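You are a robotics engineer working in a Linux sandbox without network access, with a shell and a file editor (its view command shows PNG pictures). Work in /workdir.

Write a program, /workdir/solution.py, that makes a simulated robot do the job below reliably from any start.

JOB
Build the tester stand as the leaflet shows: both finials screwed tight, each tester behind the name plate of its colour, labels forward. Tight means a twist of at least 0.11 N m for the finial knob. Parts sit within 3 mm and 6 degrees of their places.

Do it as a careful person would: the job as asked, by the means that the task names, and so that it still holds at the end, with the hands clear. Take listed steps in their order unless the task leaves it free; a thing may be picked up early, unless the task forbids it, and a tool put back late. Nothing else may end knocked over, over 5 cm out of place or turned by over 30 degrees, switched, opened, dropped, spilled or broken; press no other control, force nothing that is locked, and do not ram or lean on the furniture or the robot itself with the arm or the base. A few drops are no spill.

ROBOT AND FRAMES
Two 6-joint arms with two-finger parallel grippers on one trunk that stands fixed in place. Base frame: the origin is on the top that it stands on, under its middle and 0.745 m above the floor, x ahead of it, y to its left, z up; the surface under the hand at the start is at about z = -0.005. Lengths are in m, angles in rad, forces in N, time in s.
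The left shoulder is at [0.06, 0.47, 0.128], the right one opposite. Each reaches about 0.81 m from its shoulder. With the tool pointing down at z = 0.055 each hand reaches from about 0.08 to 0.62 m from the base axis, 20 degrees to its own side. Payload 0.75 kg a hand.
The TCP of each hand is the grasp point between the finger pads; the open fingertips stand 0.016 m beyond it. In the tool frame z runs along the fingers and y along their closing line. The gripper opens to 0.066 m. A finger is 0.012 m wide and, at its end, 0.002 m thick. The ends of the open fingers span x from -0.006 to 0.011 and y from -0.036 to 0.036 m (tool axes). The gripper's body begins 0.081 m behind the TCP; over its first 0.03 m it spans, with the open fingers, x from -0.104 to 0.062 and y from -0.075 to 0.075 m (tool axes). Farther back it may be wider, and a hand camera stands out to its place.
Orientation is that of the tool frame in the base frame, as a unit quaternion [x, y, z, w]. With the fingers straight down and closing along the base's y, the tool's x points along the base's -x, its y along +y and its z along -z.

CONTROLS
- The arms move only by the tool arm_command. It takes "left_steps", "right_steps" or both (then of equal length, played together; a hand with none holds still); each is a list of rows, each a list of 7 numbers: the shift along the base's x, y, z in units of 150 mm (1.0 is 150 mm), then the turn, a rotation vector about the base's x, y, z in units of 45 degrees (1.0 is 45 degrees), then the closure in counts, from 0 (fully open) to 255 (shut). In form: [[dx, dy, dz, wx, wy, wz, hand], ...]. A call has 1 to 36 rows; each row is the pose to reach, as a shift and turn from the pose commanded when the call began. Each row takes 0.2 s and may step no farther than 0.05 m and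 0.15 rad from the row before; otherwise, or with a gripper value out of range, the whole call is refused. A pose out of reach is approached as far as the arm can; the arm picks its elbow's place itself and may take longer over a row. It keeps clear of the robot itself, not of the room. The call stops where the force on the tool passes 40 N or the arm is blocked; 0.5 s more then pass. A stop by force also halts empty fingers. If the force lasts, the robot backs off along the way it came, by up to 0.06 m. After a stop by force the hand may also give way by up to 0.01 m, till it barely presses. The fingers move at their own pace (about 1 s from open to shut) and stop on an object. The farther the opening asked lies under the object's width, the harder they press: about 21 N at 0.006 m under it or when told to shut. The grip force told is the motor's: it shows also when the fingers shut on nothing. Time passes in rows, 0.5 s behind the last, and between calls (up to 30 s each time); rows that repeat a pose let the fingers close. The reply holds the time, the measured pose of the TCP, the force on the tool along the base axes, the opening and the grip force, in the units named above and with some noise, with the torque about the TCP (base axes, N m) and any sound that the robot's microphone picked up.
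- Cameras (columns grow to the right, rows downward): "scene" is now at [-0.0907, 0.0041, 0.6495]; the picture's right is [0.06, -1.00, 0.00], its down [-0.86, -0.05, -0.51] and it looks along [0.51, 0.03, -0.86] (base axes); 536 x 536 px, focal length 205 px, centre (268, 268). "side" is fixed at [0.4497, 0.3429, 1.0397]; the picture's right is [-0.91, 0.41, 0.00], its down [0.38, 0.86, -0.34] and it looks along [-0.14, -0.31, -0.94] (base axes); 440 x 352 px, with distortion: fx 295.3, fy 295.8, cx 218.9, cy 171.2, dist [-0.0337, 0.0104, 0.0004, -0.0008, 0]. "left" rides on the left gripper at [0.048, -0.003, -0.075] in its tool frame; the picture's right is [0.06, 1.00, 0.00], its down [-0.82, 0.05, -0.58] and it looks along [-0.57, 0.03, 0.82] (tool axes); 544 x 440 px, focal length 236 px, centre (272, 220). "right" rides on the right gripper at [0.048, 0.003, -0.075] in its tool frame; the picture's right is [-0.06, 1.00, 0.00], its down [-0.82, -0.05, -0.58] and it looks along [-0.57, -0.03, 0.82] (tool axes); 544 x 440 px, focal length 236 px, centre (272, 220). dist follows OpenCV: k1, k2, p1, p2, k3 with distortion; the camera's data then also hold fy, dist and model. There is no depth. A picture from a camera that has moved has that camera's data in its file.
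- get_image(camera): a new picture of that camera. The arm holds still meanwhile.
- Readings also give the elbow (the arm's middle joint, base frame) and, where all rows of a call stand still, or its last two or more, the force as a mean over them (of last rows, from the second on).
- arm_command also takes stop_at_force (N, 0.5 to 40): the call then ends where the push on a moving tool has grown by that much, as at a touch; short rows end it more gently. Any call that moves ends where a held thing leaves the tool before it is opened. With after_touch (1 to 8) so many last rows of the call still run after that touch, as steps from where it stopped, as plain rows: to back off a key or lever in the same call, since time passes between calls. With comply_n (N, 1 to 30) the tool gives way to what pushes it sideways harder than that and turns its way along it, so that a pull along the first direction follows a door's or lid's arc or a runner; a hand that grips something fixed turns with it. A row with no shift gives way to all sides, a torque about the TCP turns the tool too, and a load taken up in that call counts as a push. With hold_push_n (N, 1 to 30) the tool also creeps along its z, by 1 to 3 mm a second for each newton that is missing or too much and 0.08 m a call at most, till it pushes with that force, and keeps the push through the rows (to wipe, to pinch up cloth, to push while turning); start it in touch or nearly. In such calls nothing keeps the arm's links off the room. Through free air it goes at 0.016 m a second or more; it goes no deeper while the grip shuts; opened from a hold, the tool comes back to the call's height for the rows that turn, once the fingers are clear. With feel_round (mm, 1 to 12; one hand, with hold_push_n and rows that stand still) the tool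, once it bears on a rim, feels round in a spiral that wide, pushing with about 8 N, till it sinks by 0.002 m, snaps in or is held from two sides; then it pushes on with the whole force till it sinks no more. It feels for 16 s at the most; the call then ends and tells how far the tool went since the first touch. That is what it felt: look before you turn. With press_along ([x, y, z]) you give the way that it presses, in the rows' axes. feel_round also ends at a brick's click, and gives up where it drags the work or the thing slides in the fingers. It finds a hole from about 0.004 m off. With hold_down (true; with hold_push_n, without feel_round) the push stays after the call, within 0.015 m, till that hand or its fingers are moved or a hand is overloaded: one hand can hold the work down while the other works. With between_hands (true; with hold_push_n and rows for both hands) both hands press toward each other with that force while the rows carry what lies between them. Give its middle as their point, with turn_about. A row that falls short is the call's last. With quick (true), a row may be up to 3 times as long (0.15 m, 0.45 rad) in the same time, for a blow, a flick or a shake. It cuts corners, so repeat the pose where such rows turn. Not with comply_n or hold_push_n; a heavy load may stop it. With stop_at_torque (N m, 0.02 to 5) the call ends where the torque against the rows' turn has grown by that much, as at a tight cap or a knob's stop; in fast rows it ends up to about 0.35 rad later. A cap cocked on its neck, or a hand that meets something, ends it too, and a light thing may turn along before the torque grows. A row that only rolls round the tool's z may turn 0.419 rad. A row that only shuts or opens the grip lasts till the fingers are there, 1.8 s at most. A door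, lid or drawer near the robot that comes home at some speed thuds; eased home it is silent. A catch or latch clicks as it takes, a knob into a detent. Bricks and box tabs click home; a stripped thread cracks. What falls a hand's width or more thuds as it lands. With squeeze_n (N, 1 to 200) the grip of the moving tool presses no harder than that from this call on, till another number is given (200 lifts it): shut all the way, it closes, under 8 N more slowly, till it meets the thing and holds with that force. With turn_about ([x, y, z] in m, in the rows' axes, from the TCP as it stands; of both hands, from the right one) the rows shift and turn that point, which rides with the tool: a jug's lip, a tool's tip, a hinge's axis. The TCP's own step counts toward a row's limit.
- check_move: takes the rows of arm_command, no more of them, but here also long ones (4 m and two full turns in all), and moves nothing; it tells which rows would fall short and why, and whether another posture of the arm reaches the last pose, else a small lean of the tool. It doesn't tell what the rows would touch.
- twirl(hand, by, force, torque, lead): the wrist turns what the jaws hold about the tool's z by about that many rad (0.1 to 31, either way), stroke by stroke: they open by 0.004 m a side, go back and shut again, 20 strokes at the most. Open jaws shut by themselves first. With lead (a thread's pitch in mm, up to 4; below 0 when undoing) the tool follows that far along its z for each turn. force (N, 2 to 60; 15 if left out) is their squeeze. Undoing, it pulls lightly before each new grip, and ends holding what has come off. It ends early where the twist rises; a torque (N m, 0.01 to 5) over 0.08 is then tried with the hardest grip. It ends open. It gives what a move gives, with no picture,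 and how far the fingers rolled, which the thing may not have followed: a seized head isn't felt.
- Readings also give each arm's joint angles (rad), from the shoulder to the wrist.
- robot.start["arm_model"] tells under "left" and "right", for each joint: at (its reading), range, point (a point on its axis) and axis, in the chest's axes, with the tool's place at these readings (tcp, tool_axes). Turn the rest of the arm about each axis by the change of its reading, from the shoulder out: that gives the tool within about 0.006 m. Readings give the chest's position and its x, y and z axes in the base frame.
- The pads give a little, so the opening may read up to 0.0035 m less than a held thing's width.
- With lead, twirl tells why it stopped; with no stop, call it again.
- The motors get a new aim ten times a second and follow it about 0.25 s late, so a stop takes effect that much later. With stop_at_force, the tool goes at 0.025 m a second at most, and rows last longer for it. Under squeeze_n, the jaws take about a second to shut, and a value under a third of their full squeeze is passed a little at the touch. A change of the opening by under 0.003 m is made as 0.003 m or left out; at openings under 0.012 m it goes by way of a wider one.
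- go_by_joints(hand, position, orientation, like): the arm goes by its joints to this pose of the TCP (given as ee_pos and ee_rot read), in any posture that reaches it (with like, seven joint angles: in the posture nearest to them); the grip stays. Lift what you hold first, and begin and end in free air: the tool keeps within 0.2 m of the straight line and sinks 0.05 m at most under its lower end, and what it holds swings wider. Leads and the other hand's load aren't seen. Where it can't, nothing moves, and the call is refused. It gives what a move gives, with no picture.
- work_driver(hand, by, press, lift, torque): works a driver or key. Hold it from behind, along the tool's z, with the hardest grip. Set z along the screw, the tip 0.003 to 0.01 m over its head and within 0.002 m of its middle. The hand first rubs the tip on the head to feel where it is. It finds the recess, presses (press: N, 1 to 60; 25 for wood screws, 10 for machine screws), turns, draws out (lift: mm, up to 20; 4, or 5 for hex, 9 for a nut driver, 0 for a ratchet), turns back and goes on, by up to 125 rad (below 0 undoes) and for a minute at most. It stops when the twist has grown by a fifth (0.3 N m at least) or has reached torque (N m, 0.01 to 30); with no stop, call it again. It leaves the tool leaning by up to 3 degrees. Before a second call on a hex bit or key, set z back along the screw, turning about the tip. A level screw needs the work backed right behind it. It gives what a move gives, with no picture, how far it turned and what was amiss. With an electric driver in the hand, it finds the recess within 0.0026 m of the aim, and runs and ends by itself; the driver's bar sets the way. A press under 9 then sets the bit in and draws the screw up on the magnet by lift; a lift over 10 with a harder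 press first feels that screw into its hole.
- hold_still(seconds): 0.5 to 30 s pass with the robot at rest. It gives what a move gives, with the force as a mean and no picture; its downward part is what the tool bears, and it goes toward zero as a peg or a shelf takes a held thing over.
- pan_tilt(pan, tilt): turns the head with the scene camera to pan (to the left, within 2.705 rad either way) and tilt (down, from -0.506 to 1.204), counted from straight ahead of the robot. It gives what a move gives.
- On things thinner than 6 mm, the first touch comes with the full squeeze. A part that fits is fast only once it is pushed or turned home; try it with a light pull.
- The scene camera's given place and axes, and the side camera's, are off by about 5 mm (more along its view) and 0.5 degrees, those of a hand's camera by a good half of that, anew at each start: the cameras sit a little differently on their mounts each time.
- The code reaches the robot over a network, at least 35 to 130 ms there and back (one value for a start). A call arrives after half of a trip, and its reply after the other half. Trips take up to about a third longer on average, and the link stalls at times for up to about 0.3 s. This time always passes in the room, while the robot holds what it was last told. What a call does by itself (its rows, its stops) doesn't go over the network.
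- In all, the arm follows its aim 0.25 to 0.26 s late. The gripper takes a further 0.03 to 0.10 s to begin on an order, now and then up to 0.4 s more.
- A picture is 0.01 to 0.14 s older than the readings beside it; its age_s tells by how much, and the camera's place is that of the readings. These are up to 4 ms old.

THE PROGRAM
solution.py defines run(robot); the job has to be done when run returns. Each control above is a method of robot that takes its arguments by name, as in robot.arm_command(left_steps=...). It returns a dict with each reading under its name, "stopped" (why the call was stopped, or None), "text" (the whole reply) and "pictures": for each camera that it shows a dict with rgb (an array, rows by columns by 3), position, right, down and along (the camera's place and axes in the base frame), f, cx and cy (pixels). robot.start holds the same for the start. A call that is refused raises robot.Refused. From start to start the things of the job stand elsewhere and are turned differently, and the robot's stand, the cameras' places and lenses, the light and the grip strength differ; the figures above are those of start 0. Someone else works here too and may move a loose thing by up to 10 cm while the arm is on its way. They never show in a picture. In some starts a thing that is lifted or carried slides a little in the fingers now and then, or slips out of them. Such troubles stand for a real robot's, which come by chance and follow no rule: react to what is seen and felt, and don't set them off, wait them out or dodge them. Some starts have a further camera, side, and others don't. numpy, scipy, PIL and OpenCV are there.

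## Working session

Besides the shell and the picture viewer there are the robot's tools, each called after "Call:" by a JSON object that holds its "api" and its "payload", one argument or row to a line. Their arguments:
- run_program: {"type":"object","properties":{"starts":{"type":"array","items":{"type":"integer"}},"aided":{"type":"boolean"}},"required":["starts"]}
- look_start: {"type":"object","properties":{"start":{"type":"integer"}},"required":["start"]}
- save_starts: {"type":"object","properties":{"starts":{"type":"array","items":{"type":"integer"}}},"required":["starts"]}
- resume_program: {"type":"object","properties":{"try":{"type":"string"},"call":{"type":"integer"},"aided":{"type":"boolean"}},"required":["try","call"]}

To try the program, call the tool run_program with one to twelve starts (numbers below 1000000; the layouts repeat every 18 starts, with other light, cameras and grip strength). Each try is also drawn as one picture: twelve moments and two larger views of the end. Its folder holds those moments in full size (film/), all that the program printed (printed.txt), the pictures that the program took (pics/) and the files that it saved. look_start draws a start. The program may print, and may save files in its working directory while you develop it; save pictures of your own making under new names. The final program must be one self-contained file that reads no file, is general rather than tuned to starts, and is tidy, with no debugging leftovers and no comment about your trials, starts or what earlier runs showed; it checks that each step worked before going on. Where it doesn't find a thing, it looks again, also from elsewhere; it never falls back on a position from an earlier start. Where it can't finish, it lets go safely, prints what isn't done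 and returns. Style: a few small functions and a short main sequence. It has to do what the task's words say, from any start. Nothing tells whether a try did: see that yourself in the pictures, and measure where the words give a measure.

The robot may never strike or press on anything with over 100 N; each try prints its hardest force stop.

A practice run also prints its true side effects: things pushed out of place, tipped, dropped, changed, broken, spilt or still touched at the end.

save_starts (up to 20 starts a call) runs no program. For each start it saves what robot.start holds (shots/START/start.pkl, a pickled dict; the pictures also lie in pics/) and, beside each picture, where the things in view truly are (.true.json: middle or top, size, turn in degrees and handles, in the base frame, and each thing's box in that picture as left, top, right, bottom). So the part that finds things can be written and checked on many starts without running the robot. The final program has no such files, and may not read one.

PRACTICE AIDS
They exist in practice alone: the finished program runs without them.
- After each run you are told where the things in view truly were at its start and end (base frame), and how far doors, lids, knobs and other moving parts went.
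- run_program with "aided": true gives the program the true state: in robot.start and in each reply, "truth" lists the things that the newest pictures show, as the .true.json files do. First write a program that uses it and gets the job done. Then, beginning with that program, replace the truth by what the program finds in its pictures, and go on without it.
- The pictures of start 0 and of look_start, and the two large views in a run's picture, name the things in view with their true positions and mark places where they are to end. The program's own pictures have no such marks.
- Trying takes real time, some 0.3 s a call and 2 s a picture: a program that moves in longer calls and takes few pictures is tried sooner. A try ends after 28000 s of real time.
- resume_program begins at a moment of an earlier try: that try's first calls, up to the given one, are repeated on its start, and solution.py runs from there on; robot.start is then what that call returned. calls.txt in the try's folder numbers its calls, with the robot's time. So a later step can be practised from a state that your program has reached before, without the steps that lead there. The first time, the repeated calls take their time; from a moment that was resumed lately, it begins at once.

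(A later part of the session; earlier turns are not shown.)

View /workdir/runs/031_start84/film.png

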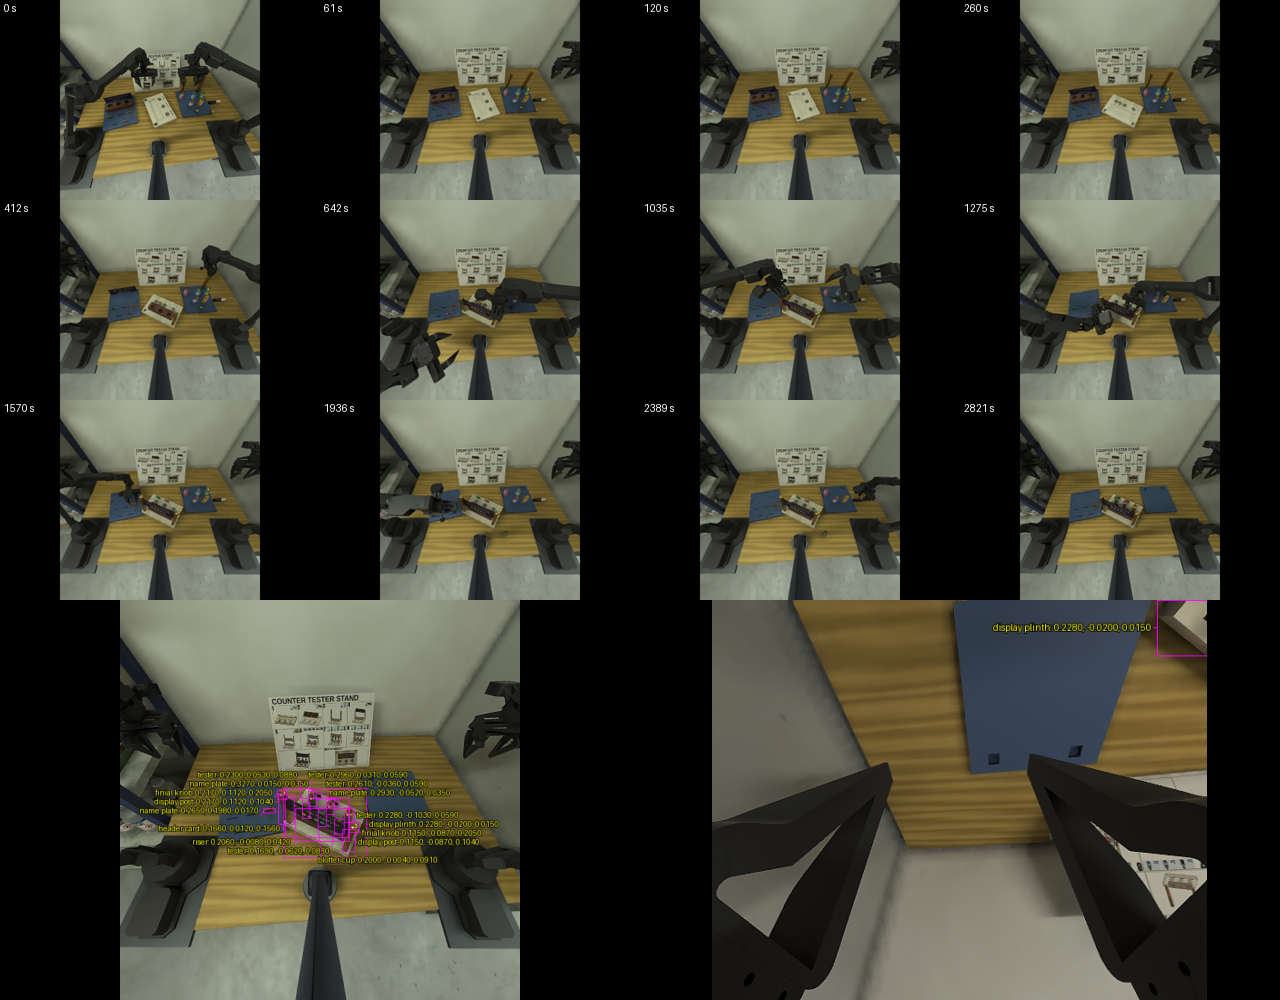

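```bash
cd /workdir && cat src/j_handling.py src/z_main.py
```

```text
# ---------------------------------------------------------------- picking and placing

PECKS = [(0, 0), (0, 0), *circle(0, 0, 0, 1.5, 6)[[0, 3, 1, 4, 2, 5], :2]]
TOUCH_FORCE = 9  # N
LEAST_FRICTION, SEATING_TORQUE, FINIAL_TORQUE = 0.06, 0.06, 0.17  # N m; the last two count beyond the wrist's friction
STROKE = 2.8  # rad to either side of the last joint's zero
FINIAL_FOOT = 22  # how far a finial's foot stands beyond the tool point as it is screwed
IN_HAND = spread([1.5, 0.8, 1.5], [0.8, 2, 0.5])


def look(cell, eyes, thing, holder):
    """Pictures from these arms' cameras, by which what bears the thing is located anew."""
    views = [arm.photograph() for arm in eyes]
    if holder:
        seen = [track(cell, cell.plinth, views[:1], spread([2, 2, 1.5], [0, 0, 0.5]))]
        seen += [align(cell, view) for view in views[1:]]
        for post in cell.posts:
            if holder is post or thing is cell.header:
                cell.move(post, post.seat.pose)
                seen.append(track(cell, post, views, spread([0.4, 0.4, 0], [0.3, 0.3, 0])))
        if len(eyes) > 1 and not any(seen):
            raise Trouble(f"the {holder.name} is not where it was")
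    return views


def check_resting(cell, eyes, thing):
    """Locates a thing finely from where the hands are; it counts as lost if it isn't there."""
    views = look(cell, eyes, thing, thing.holder)
    if thing is cell.plinth:
        if not track(cell, thing, views, spread([5, 5, 1], [0, 0, 2])):
            raise Trouble("the plinth is not where it was")
    elif not recognise(cell, thing, views):
        cell.lose(thing, thing.pose)
        raise Trouble(f"the {thing.name} is not where it should be")
    log("SEEN", thing, thing.pose)  # LOG


def squared(grip, shape):
    """A held thing's pose in the tool, set flat against the pads."""
    across = unit(grip[1, :3] * [1, 1, 0]) if shape in ROUND else grip[1, :3].round()
    grip = twist([0, 0, 0, *np.cross(grip[:3, :3] @ across, [0, 1, 0])]) @ grip
    return shift(y=-grip[1, 3] * (abs(grip[1, 3]) < 10)) @ grip


def is_possible(cell, shape, pose, goal):
    """Whether a shape at this pose keeps out of all solids, but for the recess of its goal."""
    points = apply(pose, shape.points)
    points = points[shape.distance(apply(inv(goal), points)) > 3]
    return all((solid.distance(apply(inv(at), points)) > -2).all() for solid, at in cell.solids())


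def colour_share(thing, pose, views):
    """How much of a thing at this pose shows its colour just within its edges."""
    points = apply(pose, [0.85 * thing.shape.points + 0.15 * thing.shape.middle])
    return np.mean([view.likeness(points, thing.hue) for view in views])


def swivelled(cell, arm, views):
    """The held thing's pose in the tool after that swivel between the pads which the views bear out best."""
    def evidence(grip):
        outlines = [Outline(view, arm.load.shape, tool @ grip, screens=cell.solids()) for view in views]
        edges = [outline.agreement(outline.pixels[None], 1.5)[0] / (len(outline.pixels) + 10) for outline in outlines
                 if len(outline.pixels)]
        return sum(edges) / len(views) + colour_share(arm.load, tool @ grip, views)

    tool = arm.pose
    return max((shift(z=4) @ turn(y=angle) @ shift(z=-4) @ arm.grip for angle in range(-54, 55, 2)), key=evidence)


def check_held(cell, arm, views, goal):
    """Locates the held thing: where it was first gripped, where it was last seen, or farther off."""
    shape, tool = arm.load.shape, arm.pose
    if shape is HEADER and len(views) < 2:  # its own hand's camera sees it only edge on
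        return
    slack = IN_HAND * np.repeat([1, 0.01 if shape is FINIAL else 1], 3)
    farther = (swivelled(cell, arm, views), [3, 1, 3, 1, 1, 1]) if shape is HEADER else (arm.grip, [4, 1, 4, 2, 5, 3])
    first, last, slid = (Fit(shape, tool @ squared(grip, shape), views, slack * wider, cell.solids(), tool)
                         for grip, wider in ((arm.first_grip, 1), (arm.grip, 1), farther))
    doubts = {first: 0, last: 0.03, slid: 0.06 if shape is HEADER or is_possible(cell, shape, slid.pose, goal) else 1}
    fit = max(doubts, key=lambda fit: fit.quality + 1.3 * colour_share(arm.load, fit.pose, views) - doubts[fit])
    if fit.quality < 0.3:
        raise Trouble(f"the {arm.load.name} has shifted in the fingers")
    arm.grip = inv(tool) @ fit.pose @ turn(z=heading(inv(fit.pose) @ tool @ arm.grip) * (shape in ROUND))
    if shape is TESTER:
        label = read_label(cell, arm.load, tool @ arm.grip, views)
        arm.grip = arm.grip @ turn(z=label * (abs(label) < 25))
    log("HELD", arm.load, tool @ arm.grip)  # LOG


def grasp(cell, arm, thing, grip):
    """Closes the hand on a thing, unless a close look shows that it needs another grip."""
    arm.other.park()
    arm.opening, planned = OPEN, thing.pose
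    arm.travel(arm.links.joints_for(backed_off(planned @ grip.pose)))
    check_resting(cell, [arm], thing)
    if (abs(difference(thing.pose, planned)) > spread(6, 8)).any():
        return False
    tool = thing.pose @ grip.pose
    arm.opening = min(grip.width + 16, OPEN)
    is_flat = thing.shape is PLATE and not is_upright(thing.pose)
    arm.approach(shift(z=3 * is_flat) @ tool, way=way_out(tool), within=1.2)
    log("at grip", difference(arm.pose, tool) / spread(1, 1))  # LOG
    if is_flat:
        sink(arm, 12, 2)
    if norm(difference(arm.pose, tool)[:3]) > 5 + 2 * is_flat:
        raise Trouble(f"the hand does not get to the {thing.name}")
    arm.set_fingers(0)
    log("gripped", thing.name, round(arm.width, 1), difference(arm.pose, tool) / spread(1, 1))  # LOG
    if not max(grip.width - 3.5, 0.7) < arm.width < grip.width + 1.4 + thing.shape.radius / 70:
        cell.lose(thing, thing.pose)
        raise Trouble(f"the fingers missed the {thing.name}")
    arm.load = thing
    arm.grip = arm.first_grip = shift(y=-(inv(arm.pose) @ tool)[1, 3]) @ inv(arm.pose) @ thing.pose
    return True


def sink(arm, most, step=5):
    """Lowers the hand till it, or what it holds, bears on something."""
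    start = arm.pose
    for depth in np.arange(step, most + step, step):
        arm.slide(shift(z=-depth) @ start, step=5)
        log("   sink", depth, difference(arm.pose, start)[:3].round(1), arm.cell.readings[arm.side + "_contact_force"])  # LOG
        if (arm.pose - start)[2, 3] + depth > 2.5 and arm.cell.readings[arm.side + "_contact_force"][2] > TOUCH_FORCE:
            break
    arm.follow([arm.q])


def bring_observer(arm, goal, depth):
    """Has the other hand's camera watch the place where the held thing goes in, if it can."""
    foot = arm.load.shape.points[arm.load.shape.points[:, 2] == 0]
    seated = goal @ inv(arm.grip)
    room = [solid for tool in (arm.pose, seated, backed_off(seated)) for solid in arm.solids(arm.links.joints_for(tool))]
    if arm.load.shape is FINIAL:
        room += [(PALM, seated @ turn(z=angle)) for angle in range(0, 360, 45)]
    try:
        points = apply(shift(z=depth + 15) @ goal, foot)
        arm.other.look_at([*points, *np.minimum(points, [np.inf, np.inf, 80])], 280 + goal[2, 3] / 4, 25 * arm.other.sign, 35,
                          avoid=room, face=goal[:3, 1] if arm.load.shape is HEADER else None)
        return [arm.other]
    except Trouble:
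        return []


def between_posts(cell, goal):
    """The header card's pose between the tops of the posts, as the cameras see them."""
    left, right = (apply(post.pose, (0, 0, 180))[:2] for post in cell.posts)
    return shift(*(left + right) / 2, goal[2, 3]) @ turn(z=np.arctan2(*(right - left)[::-1]) / DEG)


def insert(cell, arm, spot):
    """Carries the held thing to a spot and lowers it, again and again till the cameras show it in."""
    thing, (goal, depth, holder) = arm.load, spot
    foot = thing.shape.points[thing.shape.points[:, 2] == 0]
    on_holder = inv(holder.pose) @ goal if holder else None

    def sight():
        """Locates the goal and the thing anew; gives how far aside and how high its foot is."""
        nonlocal goal
        views = look(cell, eyes, thing, holder)
        goal = holder.pose @ on_holder if holder else goal
        goal = between_posts(cell, goal) if depth == GROOVE_DEPTH else goal
        check_held(cell, arm, views, goal)
        off = apply(arm.pose @ arm.grip, foot) - apply(goal, foot)
        log("sight", thing.name, "aside %.1f above %.1f" % (norm(off[:, :2].mean(0)), off[:, 2].max()), difference(arm.pose @ arm.grip, goal) / spread(1, 1))  # LOG
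        return norm(off[:, :2].mean(0)), abs(off[:, 2]).max()

    def sinks_under(height, by):
        sink(arm, by)
        aside, above = sight()
        if thing.shape is POST and height <= above < depth - 6:  # it binds half way till the grip is eased
            arm.set_fingers(arm.width + 8)
            arm.set_fingers(0)
            sink(arm, by)
            arm.first_grip = inv(arm.pose) @ goal
            aside, above = sight()
        return not depth or aside < 8 and above < height

    # The header card swivels in the fingers where a corner catches, so its entry is checked first.
    stages = [(depth - 5, 20)] * (depth == GROOVE_DEPTH) + [(min(2 + depth / 4, 7), depth + 16)]
    arm.travel(arm.links.joints_for(shift(z=depth + LIFT) @ goal @ inv(arm.grip)))
    eyes = [arm] + (bring_observer(arm, goal, depth) if holder and depth else [])
    for peck in PECKS:
        sight()
        tool = shift(*peck) @ goal @ inv(arm.grip)
        if cell.gap(hand_solids(tool, arm.width), cell.solids(), 0) < -3:
            raise Trouble(f"the {thing.name} sits too far askew in the fingers")
        arm.approach(shift(z=depth + 3.5) @ tool, arm.grip[:3, 3], within=0.6 if depth else 2)
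        log("hover", difference(arm.pose @ arm.grip, tool @ arm.grip) / spread(1, 1))  # LOG
        if all(sinks_under(*stage) for stage in stages):
            cell.move(thing, goal)
            thing.sunk, thing.holder = depth, holder
            return eyes
        lowest = apply(arm.pose @ arm.grip, foot)[:, 2].min()
        arm.slide(shift(z=goal[2, 3] + depth + LIFT - lowest) @ arm.pose, step=8)
    raise Trouble(f"the {thing.name} does not go in")


def over_stud(arm, post, height):
    """The tool, wound back for a stroke, when the foot of its finial is so high over a post at this pose."""
    tool = shift(*apply(post, (0, 0, 189 + height + FINIAL_FOOT))) @ pointing(0, 0)
    return tool @ turn(z=(-STROKE - arm.links.joints_for(tool)[5]) / DEG)


def post_lag(cell, arm, post, tool):
    """How far a post's stud lies from the held finial, along the closing line, after a pull to this pose."""
    arm.slide(tool, step=3)
    views, foot, tip = [arm.photograph()], apply(arm.pose, arm.grip[:3, 3]), (0, 0, 196)
    fits = [Fit(POST, guess, views, spread([3, 3, 0], [1.5, 1.5, 1]), cell.solids(post) + cell.loads(), guess @ shift(z=190))
            for guess in (post.pose, shift(*foot - apply(post.pose, tip)) @ post.pose)]
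    lag = apply(max(fits, key=lambda fit: fit.quality).pose, tip) - foot
    log("pulled", (lag @ tool[:3, :3]).round(1), difference(arm.pose, tool)[:3], cell.readings[arm.side + "_contact_force"])  # LOG
    return lag @ tool[:3, 1]


def start_thread(cell, arm, post):
    """Turns the held finial on a post's stud till the post follows a light pull to either side."""
    finial = arm.load
    arm.travel(arm.links.joints_for(over_stud(arm, post.pose, STUD_LENGTH + LIFT)))
    eyes = [arm] + bring_observer(arm, over_stud(arm, post.pose, 0) @ arm.grip, STUD_LENGTH)
    for peck in PECKS:
        check_held(cell, arm, look(cell, eyes, finial, post), finial.seat.pose)
        if arm.grip[2, 3] < FINIAL_FOOT - 7:
            raise Trouble(f"the {finial.name} has slid up between the fingers")
        tool = shift(*peck) @ over_stud(arm, post.pose, STUD_LENGTH - FINIAL_FOOT) @ shift(*-arm.grip[:3, 3])
        arm.approach(shift(z=3.5) @ tool, arm.grip[:3, 3])
        log("hover", difference(arm.pose, tool) / spread(1, 1), arm.grip[:3, 3])  # LOG
        finial.pose, finial.sunk, finial.holder = finial.seat
        arm.slide(shift(z=-8) @ arm.pose, step=3)
        arm.roll(STROKE)
        lifted = shift(z=5) @ tool @ turn(z=2 * STROKE / DEG)
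        arm.slide(lifted, step=3)
        one_way, other_way = (post_lag(cell, arm, post, lifted @ shift(y=aside)) for aside in (6, -6))
        arm.slide(lifted, step=3)
        if other_way - one_way < 4.5:
            arm.slide(shift(z=-5) @ lifted, step=3)
            return eyes
        arm.roll(-STROKE)
        arm.slide(shift(z=9) @ tool, step=3)
        finial.sunk, finial.holder = 0, None
    raise Trouble(f"the {finial.name} does not catch its thread")


def screw_tight(cell, arm):
    """Runs a finial down stroke by stroke, till it withstands the short turns that begin a stroke."""
    def twist_after(angle):
        arm.roll(angle - STROKE)
        log("   twist", angle, cell.readings[arm.side + "_ft_torque"][2])  # LOG
        return cell.readings[arm.side + "_ft_torque"][2]

    finial, friction, seems_down = arm.load, [], False
    for _ in range(16):
        arm.set_fingers(42)
        friction.append(abs(twist_after(0)))
        arm.slide(over_stud(arm, finial.holder.seat.pose, 10))
        arm.approach(over_stud(arm, finial.holder.seat.pose, 0), within=1.2)
        arm.set_fingers(0)
        if arm.width < 21:
            raise Trouble(f"the fingers missed the {finial.name}")
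        resistance, was_down, seems_down = 0, seems_down, False
        for angle in np.arange(0.1, 0.64, 0.05):  # the pads bite only once on each facet of the knob
            resistance = max(resistance, twist_after(angle) - max(np.mean(friction), LEAST_FRICTION))
            if resistance > FINIAL_TORQUE:
                finial.is_tight = True
                return
            if angle > 0.22 and resistance < 0.6 * FINIAL_TORQUE and not was_down:
                seems_down = arm.roll(STROKE, stop_at_torque=SEATING_TORQUE) or arm.width < 21
                break
        log("stroke", round(arm.q[5], 2), cell.readings[arm.side + "_ft_torque"][2], apply(inv(finial.pose), arm.pose[:3, 3]), round(arm.width, 1))  # LOG
    raise Trouble(f"the {finial.name} does not get tight")


def let_go(arm):
    """Opens a little and backs away."""
    arm.load = None
    arm.set_fingers(min(arm.width + 16, OPEN))
    with suppress(Trouble):
        arm.slide(backed_off(arm.pose), step=10, rest=0)
    arm.set_fingers(OPEN)
    arm.trim()


def transfer(cell, thing, move):
    """Takes a thing to the move's spot or, if it doesn't go in there, back to where it was."""
    arm, origin, eyes = move.arm, thing.spot, [move.arm]
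    if thing.holder not in cell.posts:
        thing.sunk, thing.holder, thing.is_tight = 0, None, False
        arm.slide(shift(z=origin.depth + LIFT + 4) @ arm.pose, step=6)
        arm.trim()
        try:
            eyes = start_thread(cell, arm, thing.base) if move.spot.holder in cell.posts else insert(cell, arm, move.spot)
        except Trouble:
            if not thing.sunk and arm.still_holds():
                arm.other.park()
                insert(cell, arm, origin)
                let_go(arm)
            raise
    if thing.holder in cell.posts:
        screw_tight(cell, arm)
    let_go(arm)
    check_resting(cell, eyes, thing)


def carry_out(cell, thing, move):
    """Makes a move. A grip that ends in trouble is remembered, so that another is tried next."""
    log("STATE", cell, thing)  # LOG
    thing.failed_grips.append((move.arm, thing.pose @ move.grip.pose))
    if grasp(cell, move.arm, thing, move.grip):
        transfer(cell, thing, move)
    thing.failed_grips.pop()


def make_room(cell, thing):
    """Sets aside the nearest of the small parts that crowd a thing."""
    def distance(other):
        return cdist([other.pose[:2, 3]], apply(thing.pose, thing.shape.points)[:, :2]).min()

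    loose = [part for part in cell.parts if part.shape in ROUND and part.pose is not None and not part.sunk]
    for part in sorted((part for part in loose if part is not thing and distance(part) < 100), key=distance):
        taking = ways(cell, part, part.spot)
        spots = [spot for spot in resting_spots(cell, part, 2) if distance(spot) > 110 and not spot.holder]
        moves = [move for spot in spots for move in ways(cell, part, spot, taking).values()]
        if moves:
            easiest = min(moves, key=lambda move: move.risk + taking[move.arm, move.grip.kind].risk)
            return carry_out(cell, part, plan(cell, part, easiest.spot))
    raise Trouble(f"no hand can bring the {thing.name} to its place")


def bring(cell, thing):
    """Gets a thing into its place, in as many moves as that takes."""
    for _ in range(8):
        if thing.pose is None:
            raise Trouble(f"the {thing.name} is not to be found")
        if thing.is_done:
            return
        move = plan(cell, thing, thing.seat)
        if move:
            carry_out(cell, thing, move)
        else:
            make_room(cell, thing)
    raise Trouble(f"the {thing.name} does not come right")


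def set_ready(cell, finial):
    """Stands a finial where a hand can take it once the posts are up, if that is needed and can be done."""
    for _ in range(6):
        spot = finial.pose is not None and waiting_spot(cell, finial)
        move = spot and plan(cell, finial, spot)
        if not move:
            return
        carry_out(cell, finial, move)


def draw_near(cell):
    """Slides the plinth, which is too heavy to carry, to where both hands can work on it."""
    plinth = cell.plinth
    for _ in range(4):
        by = plinth_slide(cell)
        move = by is not None and plan(cell, plinth, Spot(moved(plinth.pose, by), 0, None))
        if not move:
            return
        _, arm, grip, (goal, *_) = move
        if grasp(cell, arm, plinth, grip):
            lag, steps = np.zeros(6), 2 + int(max(abs(by) / spread(35, 12)))
            for share in [*np.linspace(1, 0, steps)[1:], 0]:
                wanted = moved(goal, -by * share)
                arm.slide(shift(z=3) @ moved(wanted, lag) @ inv(arm.grip), step=6)
                plinth.pose = level(arm.pose @ arm.grip, cell.table)
                if track(cell, plinth, [arm.photograph()], spread(4, [2, 2, 4])):
                    plinth.pose = level(plinth.pose, cell.table)
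                    arm.grip = arm.grip @ inv(level(arm.pose @ arm.grip, cell.table)) @ plinth.pose
                lag = np.clip(lag + 0.7 * difference(wanted, plinth.pose), -spread(12, 4), spread(12, 4))
                log("slid", difference(plinth.pose, wanted) / spread(1, 1), difference(arm.pose @ arm.grip, plinth.pose)[2].round(1), round(arm.width, 1), cell.readings[arm.side + "_contact_force"])  # LOG
            arm.slide(plinth.pose @ inv(arm.grip), step=6)
            let_go(arm)
            check_resting(cell, [arm], plinth)


def clear_hands(cell):
    """Sets down whatever is still held, and notes that it has to be looked for."""
    for arm in cell.arms:
        if arm.load not in (None, cell.plinth):
            if not arm.load.sunk and arm.still_holds():
                sink(arm, arm.pose[2, 3], 8)
            cell.lose(arm.load, level(arm.pose @ arm.grip, cell.table + 14))
        if arm.opening < OPEN:
            let_go(arm)


# ---------------------------------------------------------------- the job

def assemble(cell):
    """Follows the leaflet from the first step that is not done."""
    if not cell.riser.is_done:
        draw_near(cell)
        for finial in cell.finials:
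            set_ready(cell, finial)
    for part in cell.parts:
        bring(cell, part)


def run(robot):
    """Looks at everything and builds what is missing, till a look shows the whole stand."""
    cell, look_over = Cell(robot), survey
    for _ in range(14):
        try:
            clear_hands(cell)
            look_over(cell)
            look_over = take_stock
            if all(part.is_done for part in cell.parts):
                print("The stand is built.")
                return
            assemble(cell)
        except Trouble as trouble:
            print(f"Trouble: {trouble}.")
    with suppress(Trouble):
        clear_hands(cell)
        for arm in cell.arms:
            arm.park()
    print("Giving up. Not done:", ", ".join(part.name for part in cell.parts if not part.is_done) or "the last check")
```

```bash
cd /workdir && W=150 ./lg.sh 031 84 683 760 "fit |label|colour" | head -60; grep -n "TROUBLE\|SKIPS" runs/031_start84/log.txt | cut -c1-150; cat lg.sh t38.py; ls runs/031_start84/pics | sed -n 1,5p
```

```text
875:[704] TROUBLE the amber plate sits too far askew in the fingers ['assemble', 'bring', 'carry_out', 'transfer', 'insert']
915:[809] TROUBLE the amber plate does not go in ['assemble', 'bring', 'carry_out', 'transfer', 'insert']
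1009:[880] TROUBLE the green tester is not where it should be ['bring', 'make_room', 'carry_out', 'transfer', 'check_resting']
1111:[931] TROUBLE the amber plate is not where it should be ['assemble', 'bring', 'carry_out', 'grasp', 'check_resting']
1232:[1081] TROUBLE the amber plate does not go in ['assemble', 'bring', 'carry_out', 'transfer', 'insert']
1240:[1101] TROUBLE skip amber plate
#!/bin/bash
# lg.sh run start from to [extra-exclude-regex]
grep -v -E "sight_plinth|colour|survey|${5:-zzzz}" /workdir/runs/$(printf %03d $1)_start$2/log.txt | awk -F'[][]' -v a=$3 -v b=$4 '$2>=a && $2<=b' | sed -E 's/ +/ /g; s/\[ /[/g; s/ \]/]/g; s/-?0\. /0 /g; s/np.float64|array//g; s/ moved / /; s/\(the readings.*measured one//' | cut -c1-${W:-190}
# t38.py run start:call:half ...: shows the in-hand fits
from tools import *
ims=[]
for a in sys.argv[2:]:
    k,n,half=map(int,a.split(':'))
    r=Run(sys.argv[1],k);F=[f for f in r.fits if f['n']==n and f['who']=='<genexpr>'];sh=eval(F[0]['shape'])
    for m,_ in F[0]['views']: ims.append(zoom(r,m,apply(F[0]['guess'],sh.middle),half,330,[(sh,F[0]['pose']),(sh,F[2]['pose'])]))
sheet(ims,4)
000_left.json
000_left.png
000_right.json
000_right.png
000_scene.jsongrep: /workdir/runs/025_start84/log.txt: No such file or directory
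```

```bash
cd /workdir && cat src/a_geometry.py src/b_parts.py src/c_vision.py
```

```text
"""Builds the counter tester stand of the leaflet with two arms.

Lengths are in mm and poses are 4 x 4 matrices in the base frame. Things are located by fitting
their outlines to the pictures; the arms are calibrated in the same way against the plinth.
"""
from collections import namedtuple
from contextlib import suppress
from itertools import product

import cv2
import numpy as np
from numpy.linalg import inv, norm
from scipy.optimize import least_squares
from scipy.spatial import ConvexHull
from scipy.spatial.distance import cdist
from scipy.spatial.transform import Rotation

RNG = np.random.default_rng(0)
DEG = np.pi / 180


class Trouble(Exception):
    """A step did not work out."""


# ---------------------------------------------------------------- poses

def twist(v):
    """The pose with the shift v[:3] and the rotation vector v[3:]."""
    pose = np.eye(4)
    pose[:3, :3] = cv2.Rodrigues(np.array(v[3:], float))[0]
    pose[:3, 3] = v[:3]
    return pose


def untwist(pose):
    return np.r_[pose[:3, 3], Rotation.from_matrix(pose[:3, :3]).as_rotvec()]


def shift(x=0., y=0., z=0.):
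    return twist([x, y, z, 0, 0, 0])


def turn(x=0., y=0., z=0.):
    """A turn about one axis, in degrees."""
    return twist([0, 0, 0, x * DEG, y * DEG, z * DEG])


def apply(pose, points):
    return np.asarray(points) @ pose[:3, :3].T + pose[:3, 3]


def difference(to, start):
    """Shift and rotation vector from one pose to another, in base axes."""
    return np.r_[to[:3, 3] - start[:3, 3], untwist(to @ inv(start))[3:]]


def moved(pose, by):
    """The pose after a shift and a turn about its own origin, in base axes."""
    result = twist(by) @ pose
    result[:3, 3] = pose[:3, 3] + by[:3]
    return result


def heading(pose):
    return np.arctan2(pose[1, 0], pose[0, 0]) / DEG


def level(pose, height):
    """The pose stood upright at this height."""
    return shift(*pose[:2, 3], height) @ turn(z=heading(pose))


def is_upright(pose):
    return pose[2, 2] > 0.95


def unit(v):
    return v / (norm(v, axis=-1, keepdims=True) + 1e-12)


def spread(mm, degrees):
    """How far a pose may be off along and about its three axes."""
    return np.r_[np.broadcast_to(mm, 3), np.broadcast_to(degrees, 3) * DEG] + 1e-5


# ---------------------------------------------------------------- shapes

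def box(x, y, z):
    """Corners of a box; each side is given as a range or as a size about zero."""
    return np.array(list(product(*[s if np.ndim(s) else (-s / 2, s / 2) for s in (x, y, z)])), float)


def circle(x, y, z, radius, count=24):
    a = np.arange(count) * 2 * np.pi / count
    return np.c_[x + radius * np.cos(a), y + radius * np.sin(a), np.full(count, z)]


def rectangle(x, y, z, length, width):
    return np.array([(-1, -1, 0), (1, -1, 0), (1, 1, 0), (-1, 1, 0)]) * [length / 2, width / 2, 0] + [x, y, z]


def lathe(*profile):
    return np.vstack([circle(0, 0, z, radius) for radius, z in profile])


def dark_patch(loop, normal=(0, 0, 1)):
    """Edges of a dark patch on a face; the loop runs anticlockwise as seen from outside."""
    return [(a, b, normal, normal) for a, b in zip(loop, np.roll(loop, -1, axis=0))]


class Shape:
    """Convex pieces, marks on them and inner points (`core`) at which the thing's colour shows.

    An edge is two ends and the normals of its two faces.
    """

    def __init__(self, pieces, core=None, marks=(), sunk=0.):
        edges, self.planes, self.core, self.sunk = [], [], core, sunk
        for points in pieces:
            hull = ConvexHull(points)
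            self.planes.append(np.unique(hull.equations.round(4), axis=0))
            normals = hull.equations[:, :3]
            for (face, corner), other in np.ndenumerate(hull.neighbors):
                if face < other and normals[face] @ normals[other] < 0.9999:
                    a, b = points[np.delete(hull.simplices[face], corner)]
                    edges.append((a, b, normals[face], normals[other]))
        self.edges = np.array(edges + list(marks), float)
        self.is_mark = np.arange(len(self.edges)) >= len(edges)
        self.is_sharp = (self.edges[:, 2] * self.edges[:, 3]).sum(1) < 0.3
        points = np.vstack([*pieces] + [np.linspace(a, b, 2 + int(norm(b - a) / 4)) for a, b, *_ in edges])
        self.points = points[np.unique(points // 5, axis=0, return_index=True)[1]]
        self.middle = (points.min(0) + points.max(0)) / 2
        self.radius = norm(points - self.middle, axis=1).max()

    def distance(self, points):
        """Distance of points from the shape (less than the true one off a corner), negative inside."""
        return np.min([(points @ p[:, :3].T + p[:, 3]).max(1) for p in self.planes], axis=0)

    def hides(self, eye, points, swell):
        """Which points the shape, swollen by so much, hides from the eye."""
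        hidden = np.zeros(len(points), bool)
        rays = points - eye
        along = np.clip(rays @ (self.middle - eye) / (rays * rays).sum(1), 0, 1)
        near = norm(eye + rays * along[:, None] - self.middle, axis=1) < self.radius + swell
        for planes in self.planes if near.any() else ():
            rate = rays[near] @ planes[:, :3].T + 1e-9
            meet = (swell - planes[:, :3] @ eye - planes[:, 3]) / rate
            enter, leave = np.where(rate < 0, meet, 0).max(1), np.where(rate > 0, meet, 1).min(1)
            hidden[near] |= enter < leave
        return hidden



def clearance(solids, others, enough):
    """The least gap between two lists of (shape, pose), or `enough` if it is wider."""
    for (a, at), (b, bt) in product(solids, others):
        if norm(at[:3, :3] @ a.middle + at[:3, 3] - bt[:3, :3] @ b.middle - bt[:3, 3]) < a.radius + b.radius + enough:
            pose = inv(bt) @ at
            if b.distance(apply(pose, [a.middle]))[0] < a.radius + enough:
                enough = min(enough, b.distance(apply(pose, a.points)).min(), a.distance(apply(inv(pose), b.points)).min())
    return enough


# ---------------------------------------------------------------- the parts and the robot's body
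# A part's origin is the middle of its foot; its x runs to the right and its front faces -y.

HUES = {"amber": 38, "pink": 335, "green": 112, "blue": 208, "purple": 260}
GOLD, BRASS, WALNUT, BLACK = 43, 40, 20, None
POCKET_DEPTH, SOCKET_DEPTH, GROOVE_DEPTH, SLOT_DEPTH, WELL_DEPTH, STUD_LENGTH = 7, 26, 73, 10, 15, 8
CHAMFER = 1.25


def openings(top, wells, rectangles):
    loops = [circle(x, y, -CHAMFER, 15.6) for x, y in wells]
    loops += [rectangle(x, y, -CHAMFER, *size) for x, y, *size in rectangles]
    return [edge for loop in loops for edge in dark_patch(loop + top)]


PLINTH_OPENINGS = openings((0, 0, 32), [(x, -37) for x in (-75, 0, 75)], [
    *[(x, -72, 41.1, 3.5) for x in (-75, 0, 75)], *[(x, 70, 18.4, 22.4) for x in (-112, 112)], (0, 25, 190.8, 56.8)])
RISER_OPENINGS = [(x, 8) for x in (-64, 0, 64)], [(x, -19.5, 41.1, 3.5) for x in (-64, 64)]
PLINTH = Shape([box(260, 176, (0, 32))], marks=PLINTH_OPENINGS, sunk=CHAMFER)
RISER = Shape([box(190, 56, (0, 36))], box(100, 20, (10, 30)), openings((0, 0, 36), *RISER_OPENINGS), CHAMFER)
PLINTH_AND_RISER = Shape([box(260, 176, (0, 32)), box(190, (-3, 53), (25, 61))], sunk=CHAMFER,
                         marks=PLINTH_OPENINGS + openings((0, 25, 61), *RISER_OPENINGS))
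POST = Shape([box(18, 22, (0, 189)), lathe((2, 189), (2, 197))], box(8, 12, (90, 170)), marks=[
    edge for side in (turn(y=90), turn(z=180) @ turn(y=90))
    for edge in dark_patch(apply(side, rectangle(-152.5, 0, 9, 73, 4)), side[:3, 2])])
HEADER = Shape([box(214, 3, (0, 72))], box(190, 0, (20, 66)))
PLATE = Shape([box(40, 3, (0, 28))], box(33, 0, (14, 25)))
FINIAL = Shape([lathe((11.9, 0), (11.9, 13), (10.25, 16.2), (6.5, 19), (2, 20))], circle(0, 0, 10, 6, 6),
               marks=dark_patch(circle(0, 0, 0, 3, 12)[::-1], (0, 0, -1)))
TESTER = Shape([lathe((15, 0), (15, 60.5), (8, 66)), lathe((9, 66), (9, 77)), lathe((5.9, 77), (5.9, 88))],
               box(14, 14, (12, 56)))
CUP = Shape([lathe((15, 0), (15, 54.5)), lathe((10, 54.5), (10, 94))], box(12, 12, (8, 25)))
ROUND = (FINIAL, TESTER, CUP)
LABEL_SPAN = 70  # degrees from the middle of a tester's label to its edges
MATS = {"left": Shape([box(239, 271, (0, 14))]), "right": Shape([box(238, 260, (0, 14))])}
LEAFLET = Shape([apply(turn(x=-30), box(420, 2, (0, 297)))])
TABLE = Shape([box(1216, 792, (-2, 0))])
WALLS = Shape([box((615, 700), 900, (0, 900)), box((-700, -630), 900, (0, 900)), box(1400, (400, 500), (0, 900))])
UNEXPLORED = Shape([box((120, 620), (-400, 400), (0, 200)), box((300, 620), (-560, 0), (0, 200)), box((530, 800), 900, (0, 280))])
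POLE = Shape([lathe((50, -20), (50, 55)), np.vstack([circle(15, 0, 40, 28), circle(-110, 0, 650, 28)])])

FINGER = Shape([np.array([(7.7, 0, 16), (7.7, 2, 16), (-3.5, 0, 12), (-3.5, 2, 12), (13, 0, -10), (-10, 0, -12), (-22, 5, -58),
                          (-24, 24, -54), (22, 8, -67), (27, 31, -52), *box(44, (8, 28), (-81, -80))])])
PALM = Shape([box(48, 150, (-104, -81)), box((-104, -20), 46, (-138, -88)), box((20, 62), 26, (-102, -68)),
              box(56, 68, (-215, -100))])
LOWER_LINK = Shape([box((-320, 25), 64, 56)])
UPPER_LINK = Shape([np.vstack([lathe((28, 100), (28, 320)), box((40, 85), 90, (275, 325))])])
ARM_BASE = Shape([box((-200, 104), 208, (-20, 20)), lathe((90, 20), (90, 90), (60, 160))])

# ---------------------------------------------------------------- pictures

PIXEL_ERROR, MODEL_ERROR = 0.4, 0.3


class View:
    """A picture with its camera's pose and the parts of the robot that may be in the way."""

    def __init__(self, picture, pose, screens=()):
        self.pose, self.screens = pose, list(screens)
        self.focal, self.centre = picture["f"], np.array([picture["cx"], picture["cy"]]) - 0.5
        self.rgb = cv2.GaussianBlur(np.asarray(picture["rgb"], np.float32), (0, 0), 0.7)
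        self.size = np.array(self.rgb.shape[1::-1])
        self.tone = np.log(self.rgb + 40)
        dx, dy = (cv2.Sobel(self.tone, -1, *order) / 8 for order in ((1, 0), (0, 1)))
        doubled = np.dstack([(dx * dx - dy * dy).sum(2), (2 * dx * dy).sum(2)])
        doubled /= (dx * dx + dy * dy).sum(2, keepdims=True) + 0.035 ** 2
        self.edge_fields = {blur: cv2.GaussianBlur(doubled, (0, 0), blur) for blur in (0.7, 1.5, 3, 5)}

    def correct(self, pose):
        self.screens = [(shape, pose @ inv(self.pose) @ at) for shape, at in self.screens]
        self.pose = pose

    def project(self, points):
        local = (points - self.pose[:3, 3]) @ self.pose[:3, :3]
        return local[..., :2] / np.maximum(local[..., 2:], 1e-3) * self.focal + self.centre

    def sees(self, points, screens):
        """Which points lie in the picture and behind none of the (shape, pose) screens."""
        pixels = self.project(points)
        seen = ((pixels > 3) & (pixels < self.size - 4)).all(1)
        points = points + 2.5 * unit(self.pose[:3, 3] - points)
        for shape, pose in self.screens + list(screens):
            back = inv(pose)
            seen[seen] = ~shape.hides(apply(back, self.pose[:3, 3]), apply(back, points[seen]), 1.0)
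        return seen

    def colours(self, points):
        """Hue, saturation and brightness at rows of points."""
        return cv2.split(cv2.cvtColor(sample(self.rgb, self.project(points)) / self.arm.white, cv2.COLOR_RGB2HSV))

    def likeness(self, points, hue):
        """How well each row of points shows this hue, or black if it is None."""
        h, s, v = self.colours(points)
        if hue is None:
            return np.clip((0.4 - v) / 0.15, 0, 1).mean(1)
        is_warm = hue in (GOLD, HUES["amber"])  # wood comes close to these hues, but is duller
        vivid, width = ((s - 0.38) / 0.14, 16) if is_warm else (s / 0.3, 30)
        return (np.clip(vivid, 0, 1) * np.exp(-(((h - hue + 180) % 360 - 180) / width) ** 4)).mean(1)


def sample(image, pixels):
    return cv2.remap(image, pixels.astype(np.float32), None, cv2.INTER_LINEAR)


class Outline:
    """Points along the edges that a view shows of a shape, and how a twist in `frame` moves them."""

    def __init__(self, view, shape, pose, frame=None, screens=None, most=500):
        eye = apply(inv(pose), view.pose[:3, 3])
        a, b, one, other = shape.edges.transpose(1, 0, 2)
        facing = np.array([(unit(eye - a) * normal).sum(1) for normal in (one, other)])
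        shown = (facing.prod(0) < 0) | (facing.min(0) > 0.2 * shape.is_mark) & (shape.is_mark | shape.is_sharp)
        a, along = a[shown], (b - a)[shown]
        ends = np.r_[0, np.cumsum(norm(unit(a - eye) - unit(a + along - eye), axis=1) * view.focal + 1e-6)]
        places = np.interp(np.arange(1, ends[-1], max(2.5, ends[-1] / most)), ends, np.arange(len(ends)))
        edge = places.astype(int)
        points = a[edge] + along[edge] * (places - edge)[:, None]
        seen = ~shape.hides(eye, points, -0.2 - shape.sunk)
        if screens is not None:
            seen &= view.sees(apply(pose, points), screens)
        points, edge = points[seen], edge[seen]
        self.view, self.is_mark = view, shape.is_mark[shown][edge]
        self.points = apply(pose, points)
        self.pixels = view.project(self.points)
        self.tangent = unit(view.project(apply(pose, points + 0.01 * unit(along[edge]))) - self.pixels)
        self.normal = self.tangent[:, ::-1] * [-1, 1]
        if frame is not None:
            local = apply(inv(frame), self.points)
            self.motion = np.array([view.project(apply(frame @ twist(step), local)) - self.pixels
                                    for step in np.eye(6) * 1e-5]) / 1e-5

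    def agreement(self, pixels, blur):
        """For each set of pixels, how many of the points lie there on an edge of their direction."""
        x, y = self.normal.T
        field = sample(self.view.edge_fields[blur], pixels)
        return field.reshape(len(pixels), -1) @ np.c_[x * x - y * y, 2 * x * y].ravel().astype(np.float32)

    def measure(self, reach):
        """Per point: its motion across the edge and the offset of the picture's edge, in units of
        their error, and a weight. Errors along an outline are alike, so it counts for few points."""
        steps = np.arange(-reach - 0.5, reach + 0.6, 0.25)
        line = self.pixels[:, None] + self.normal[:, None] * steps[:, None]
        profile = sum(sample(self.view.tone, line + k * self.tangent[:, None]) for k in (-1, 0, 1)) / 3
        level = np.exp(profile)
        rise = (level[:, 4:] - level[:, :-4]) / level.mean(1, keepdims=True)
        strength = norm(rise, axis=2) * (~self.is_mark[:, None] | (rise.sum(2) > 0))
        steps = steps[2:-2]
        peak = (strength * np.exp(-0.5 * (steps / reach) ** 2)).argmax(1)
        top = strength[np.arange(len(peak)), peak]
        crest = np.maximum(strength - 0.6 * top[:, None], 1e-9) * (abs(steps - steps[peak, None]) < 1.3)
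        weight = top ** 2 / (top ** 2 + 0.05 ** 2) * (abs(steps[peak]) < reach) * min(1, 20 / len(peak))
        error = np.hypot(PIXEL_ERROR, MODEL_ERROR * self.view.focal / norm(self.points - self.view.pose[:3, 3], axis=1))
        return ((self.motion * self.normal).sum(2) / error).T, crest @ steps / crest.sum(1) / error, weight


class Fit:
    """The pose near a guess at which a shape's edges match the views.

    `slack` tells how far the guess may be off, along and about the axes of `frame`. `quality`
    is the share of the visible edges that the pictures bear out.
    """

    def __init__(self, shape, guess, views, slack, screens=(), frame=None):
        self.shape, self.guess, self.views, self.slack, self.screens = shape, guess, views, slack, screens
        self.frame = guess if frame is None else frame
        self.offset, self.information = np.zeros(6), np.zeros((6, 6))
        self.move(0)
        if self.count:
            self.search()
        for reach in (3, 2, 2):
            if self.count:
                self.refine(reach)
        self.quality = sum(o.agreement(o.pixels[None], 0.7)[0] for o in self.outlines) / (self.count + 10)

    def move(self, by):
        self.offset = self.offset + by
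        frame = self.frame @ twist(self.offset)
        self.pose = frame @ inv(self.frame) @ self.guess
        outlines = [Outline(view, self.shape, self.pose, frame, self.screens) for view in self.views]
        self.outlines = [outline for outline in outlines if len(outline.pixels)]
        self.count = sum(len(outline.pixels) for outline in self.outlines)

    def search(self):
        """Narrows a cloud of random twists down on ever less blurred edges."""
        blur = max(np.median(norm(o.motion.T * self.slack, axis=(0, 2))) for o in self.outlines) / 2
        mean, scatter = np.zeros(6), np.eye(6)
        for level in [b for b in (5, 5, 3, 3, 1.5) if b < blur] + [1.5, 0.7]:
            cloud = mean + RNG.normal(size=(1500 if level > 2 else 400, 6)) @ np.linalg.cholesky(scatter).T
            score = sum(o.agreement(o.pixels + np.tensordot(cloud * self.slack, o.motion, 1), level)
                        for o in self.outlines)
            best = cloud[np.argsort(-score * np.exp(-0.01 * (cloud ** 2).sum(1)))[:25]]
            mean, scatter = best[:8].mean(0), 1.5 * np.cov(best.T) + 1e-6 * np.eye(6)
        self.move(mean * self.slack)

    def refine(self, reach):
        motion, offset, weight = map(np.concatenate, zip(*[o.measure(reach) for o in self.outlines]))
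        step = np.zeros(6)
        for _ in range(5):
            trust = weight / (1 + ((offset - motion @ step) / (0.6 * reach)) ** 2)
            self.information = motion.T @ (motion * trust[:, None])
            step = np.linalg.solve(self.information + np.diag(self.slack ** -2.),
                                   motion.T @ (offset * trust) - self.offset / self.slack ** 2)
        self.move(step)



def grid(reach, step):
    """Level shifts out to a reach along x and y."""
    return np.array(list(product(*[np.arange(-far, far + 1, step) for far in np.broadcast_to(reach, 2)], [0.])))


def sweep(shape, poses, shifts, views, blur, most, screens=(), hues=()):
    """How well the views' edges bear out each pose (rows) after each shift (columns)."""
    middles = np.mean([apply(pose, shape.middle) for pose in poses], axis=0) + shifts
    shown = [(view, view.sees(middles, screens)) for view in views]
    shown = sorted(shown, key=lambda entry: -entry[1].mean() / norm(entry[0].pose[:3, 3] - middles.mean(0)))[:6]
    scores = np.zeros((len(poses), len(shifts)))
    for (view, seen), (score, pose) in product(shown, zip(scores, poses)):
        if seen.any():
            outline = Outline(view, shape, shift(*shifts[seen].mean(0)) @ pose, most=most)
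            pixels = view.project(outline.points + (shifts[seen] - shifts[seen].mean(0))[:, None])
            colour = np.prod([0.2 + view.likeness(apply(pose, shape.core) + shifts[seen, None], hue) for hue in hues], axis=0)
            score[seen] += colour * outline.agreement(pixels, blur) / len(outline.points)
    return scores / (1 + sum(seen for _, seen in shown))
```

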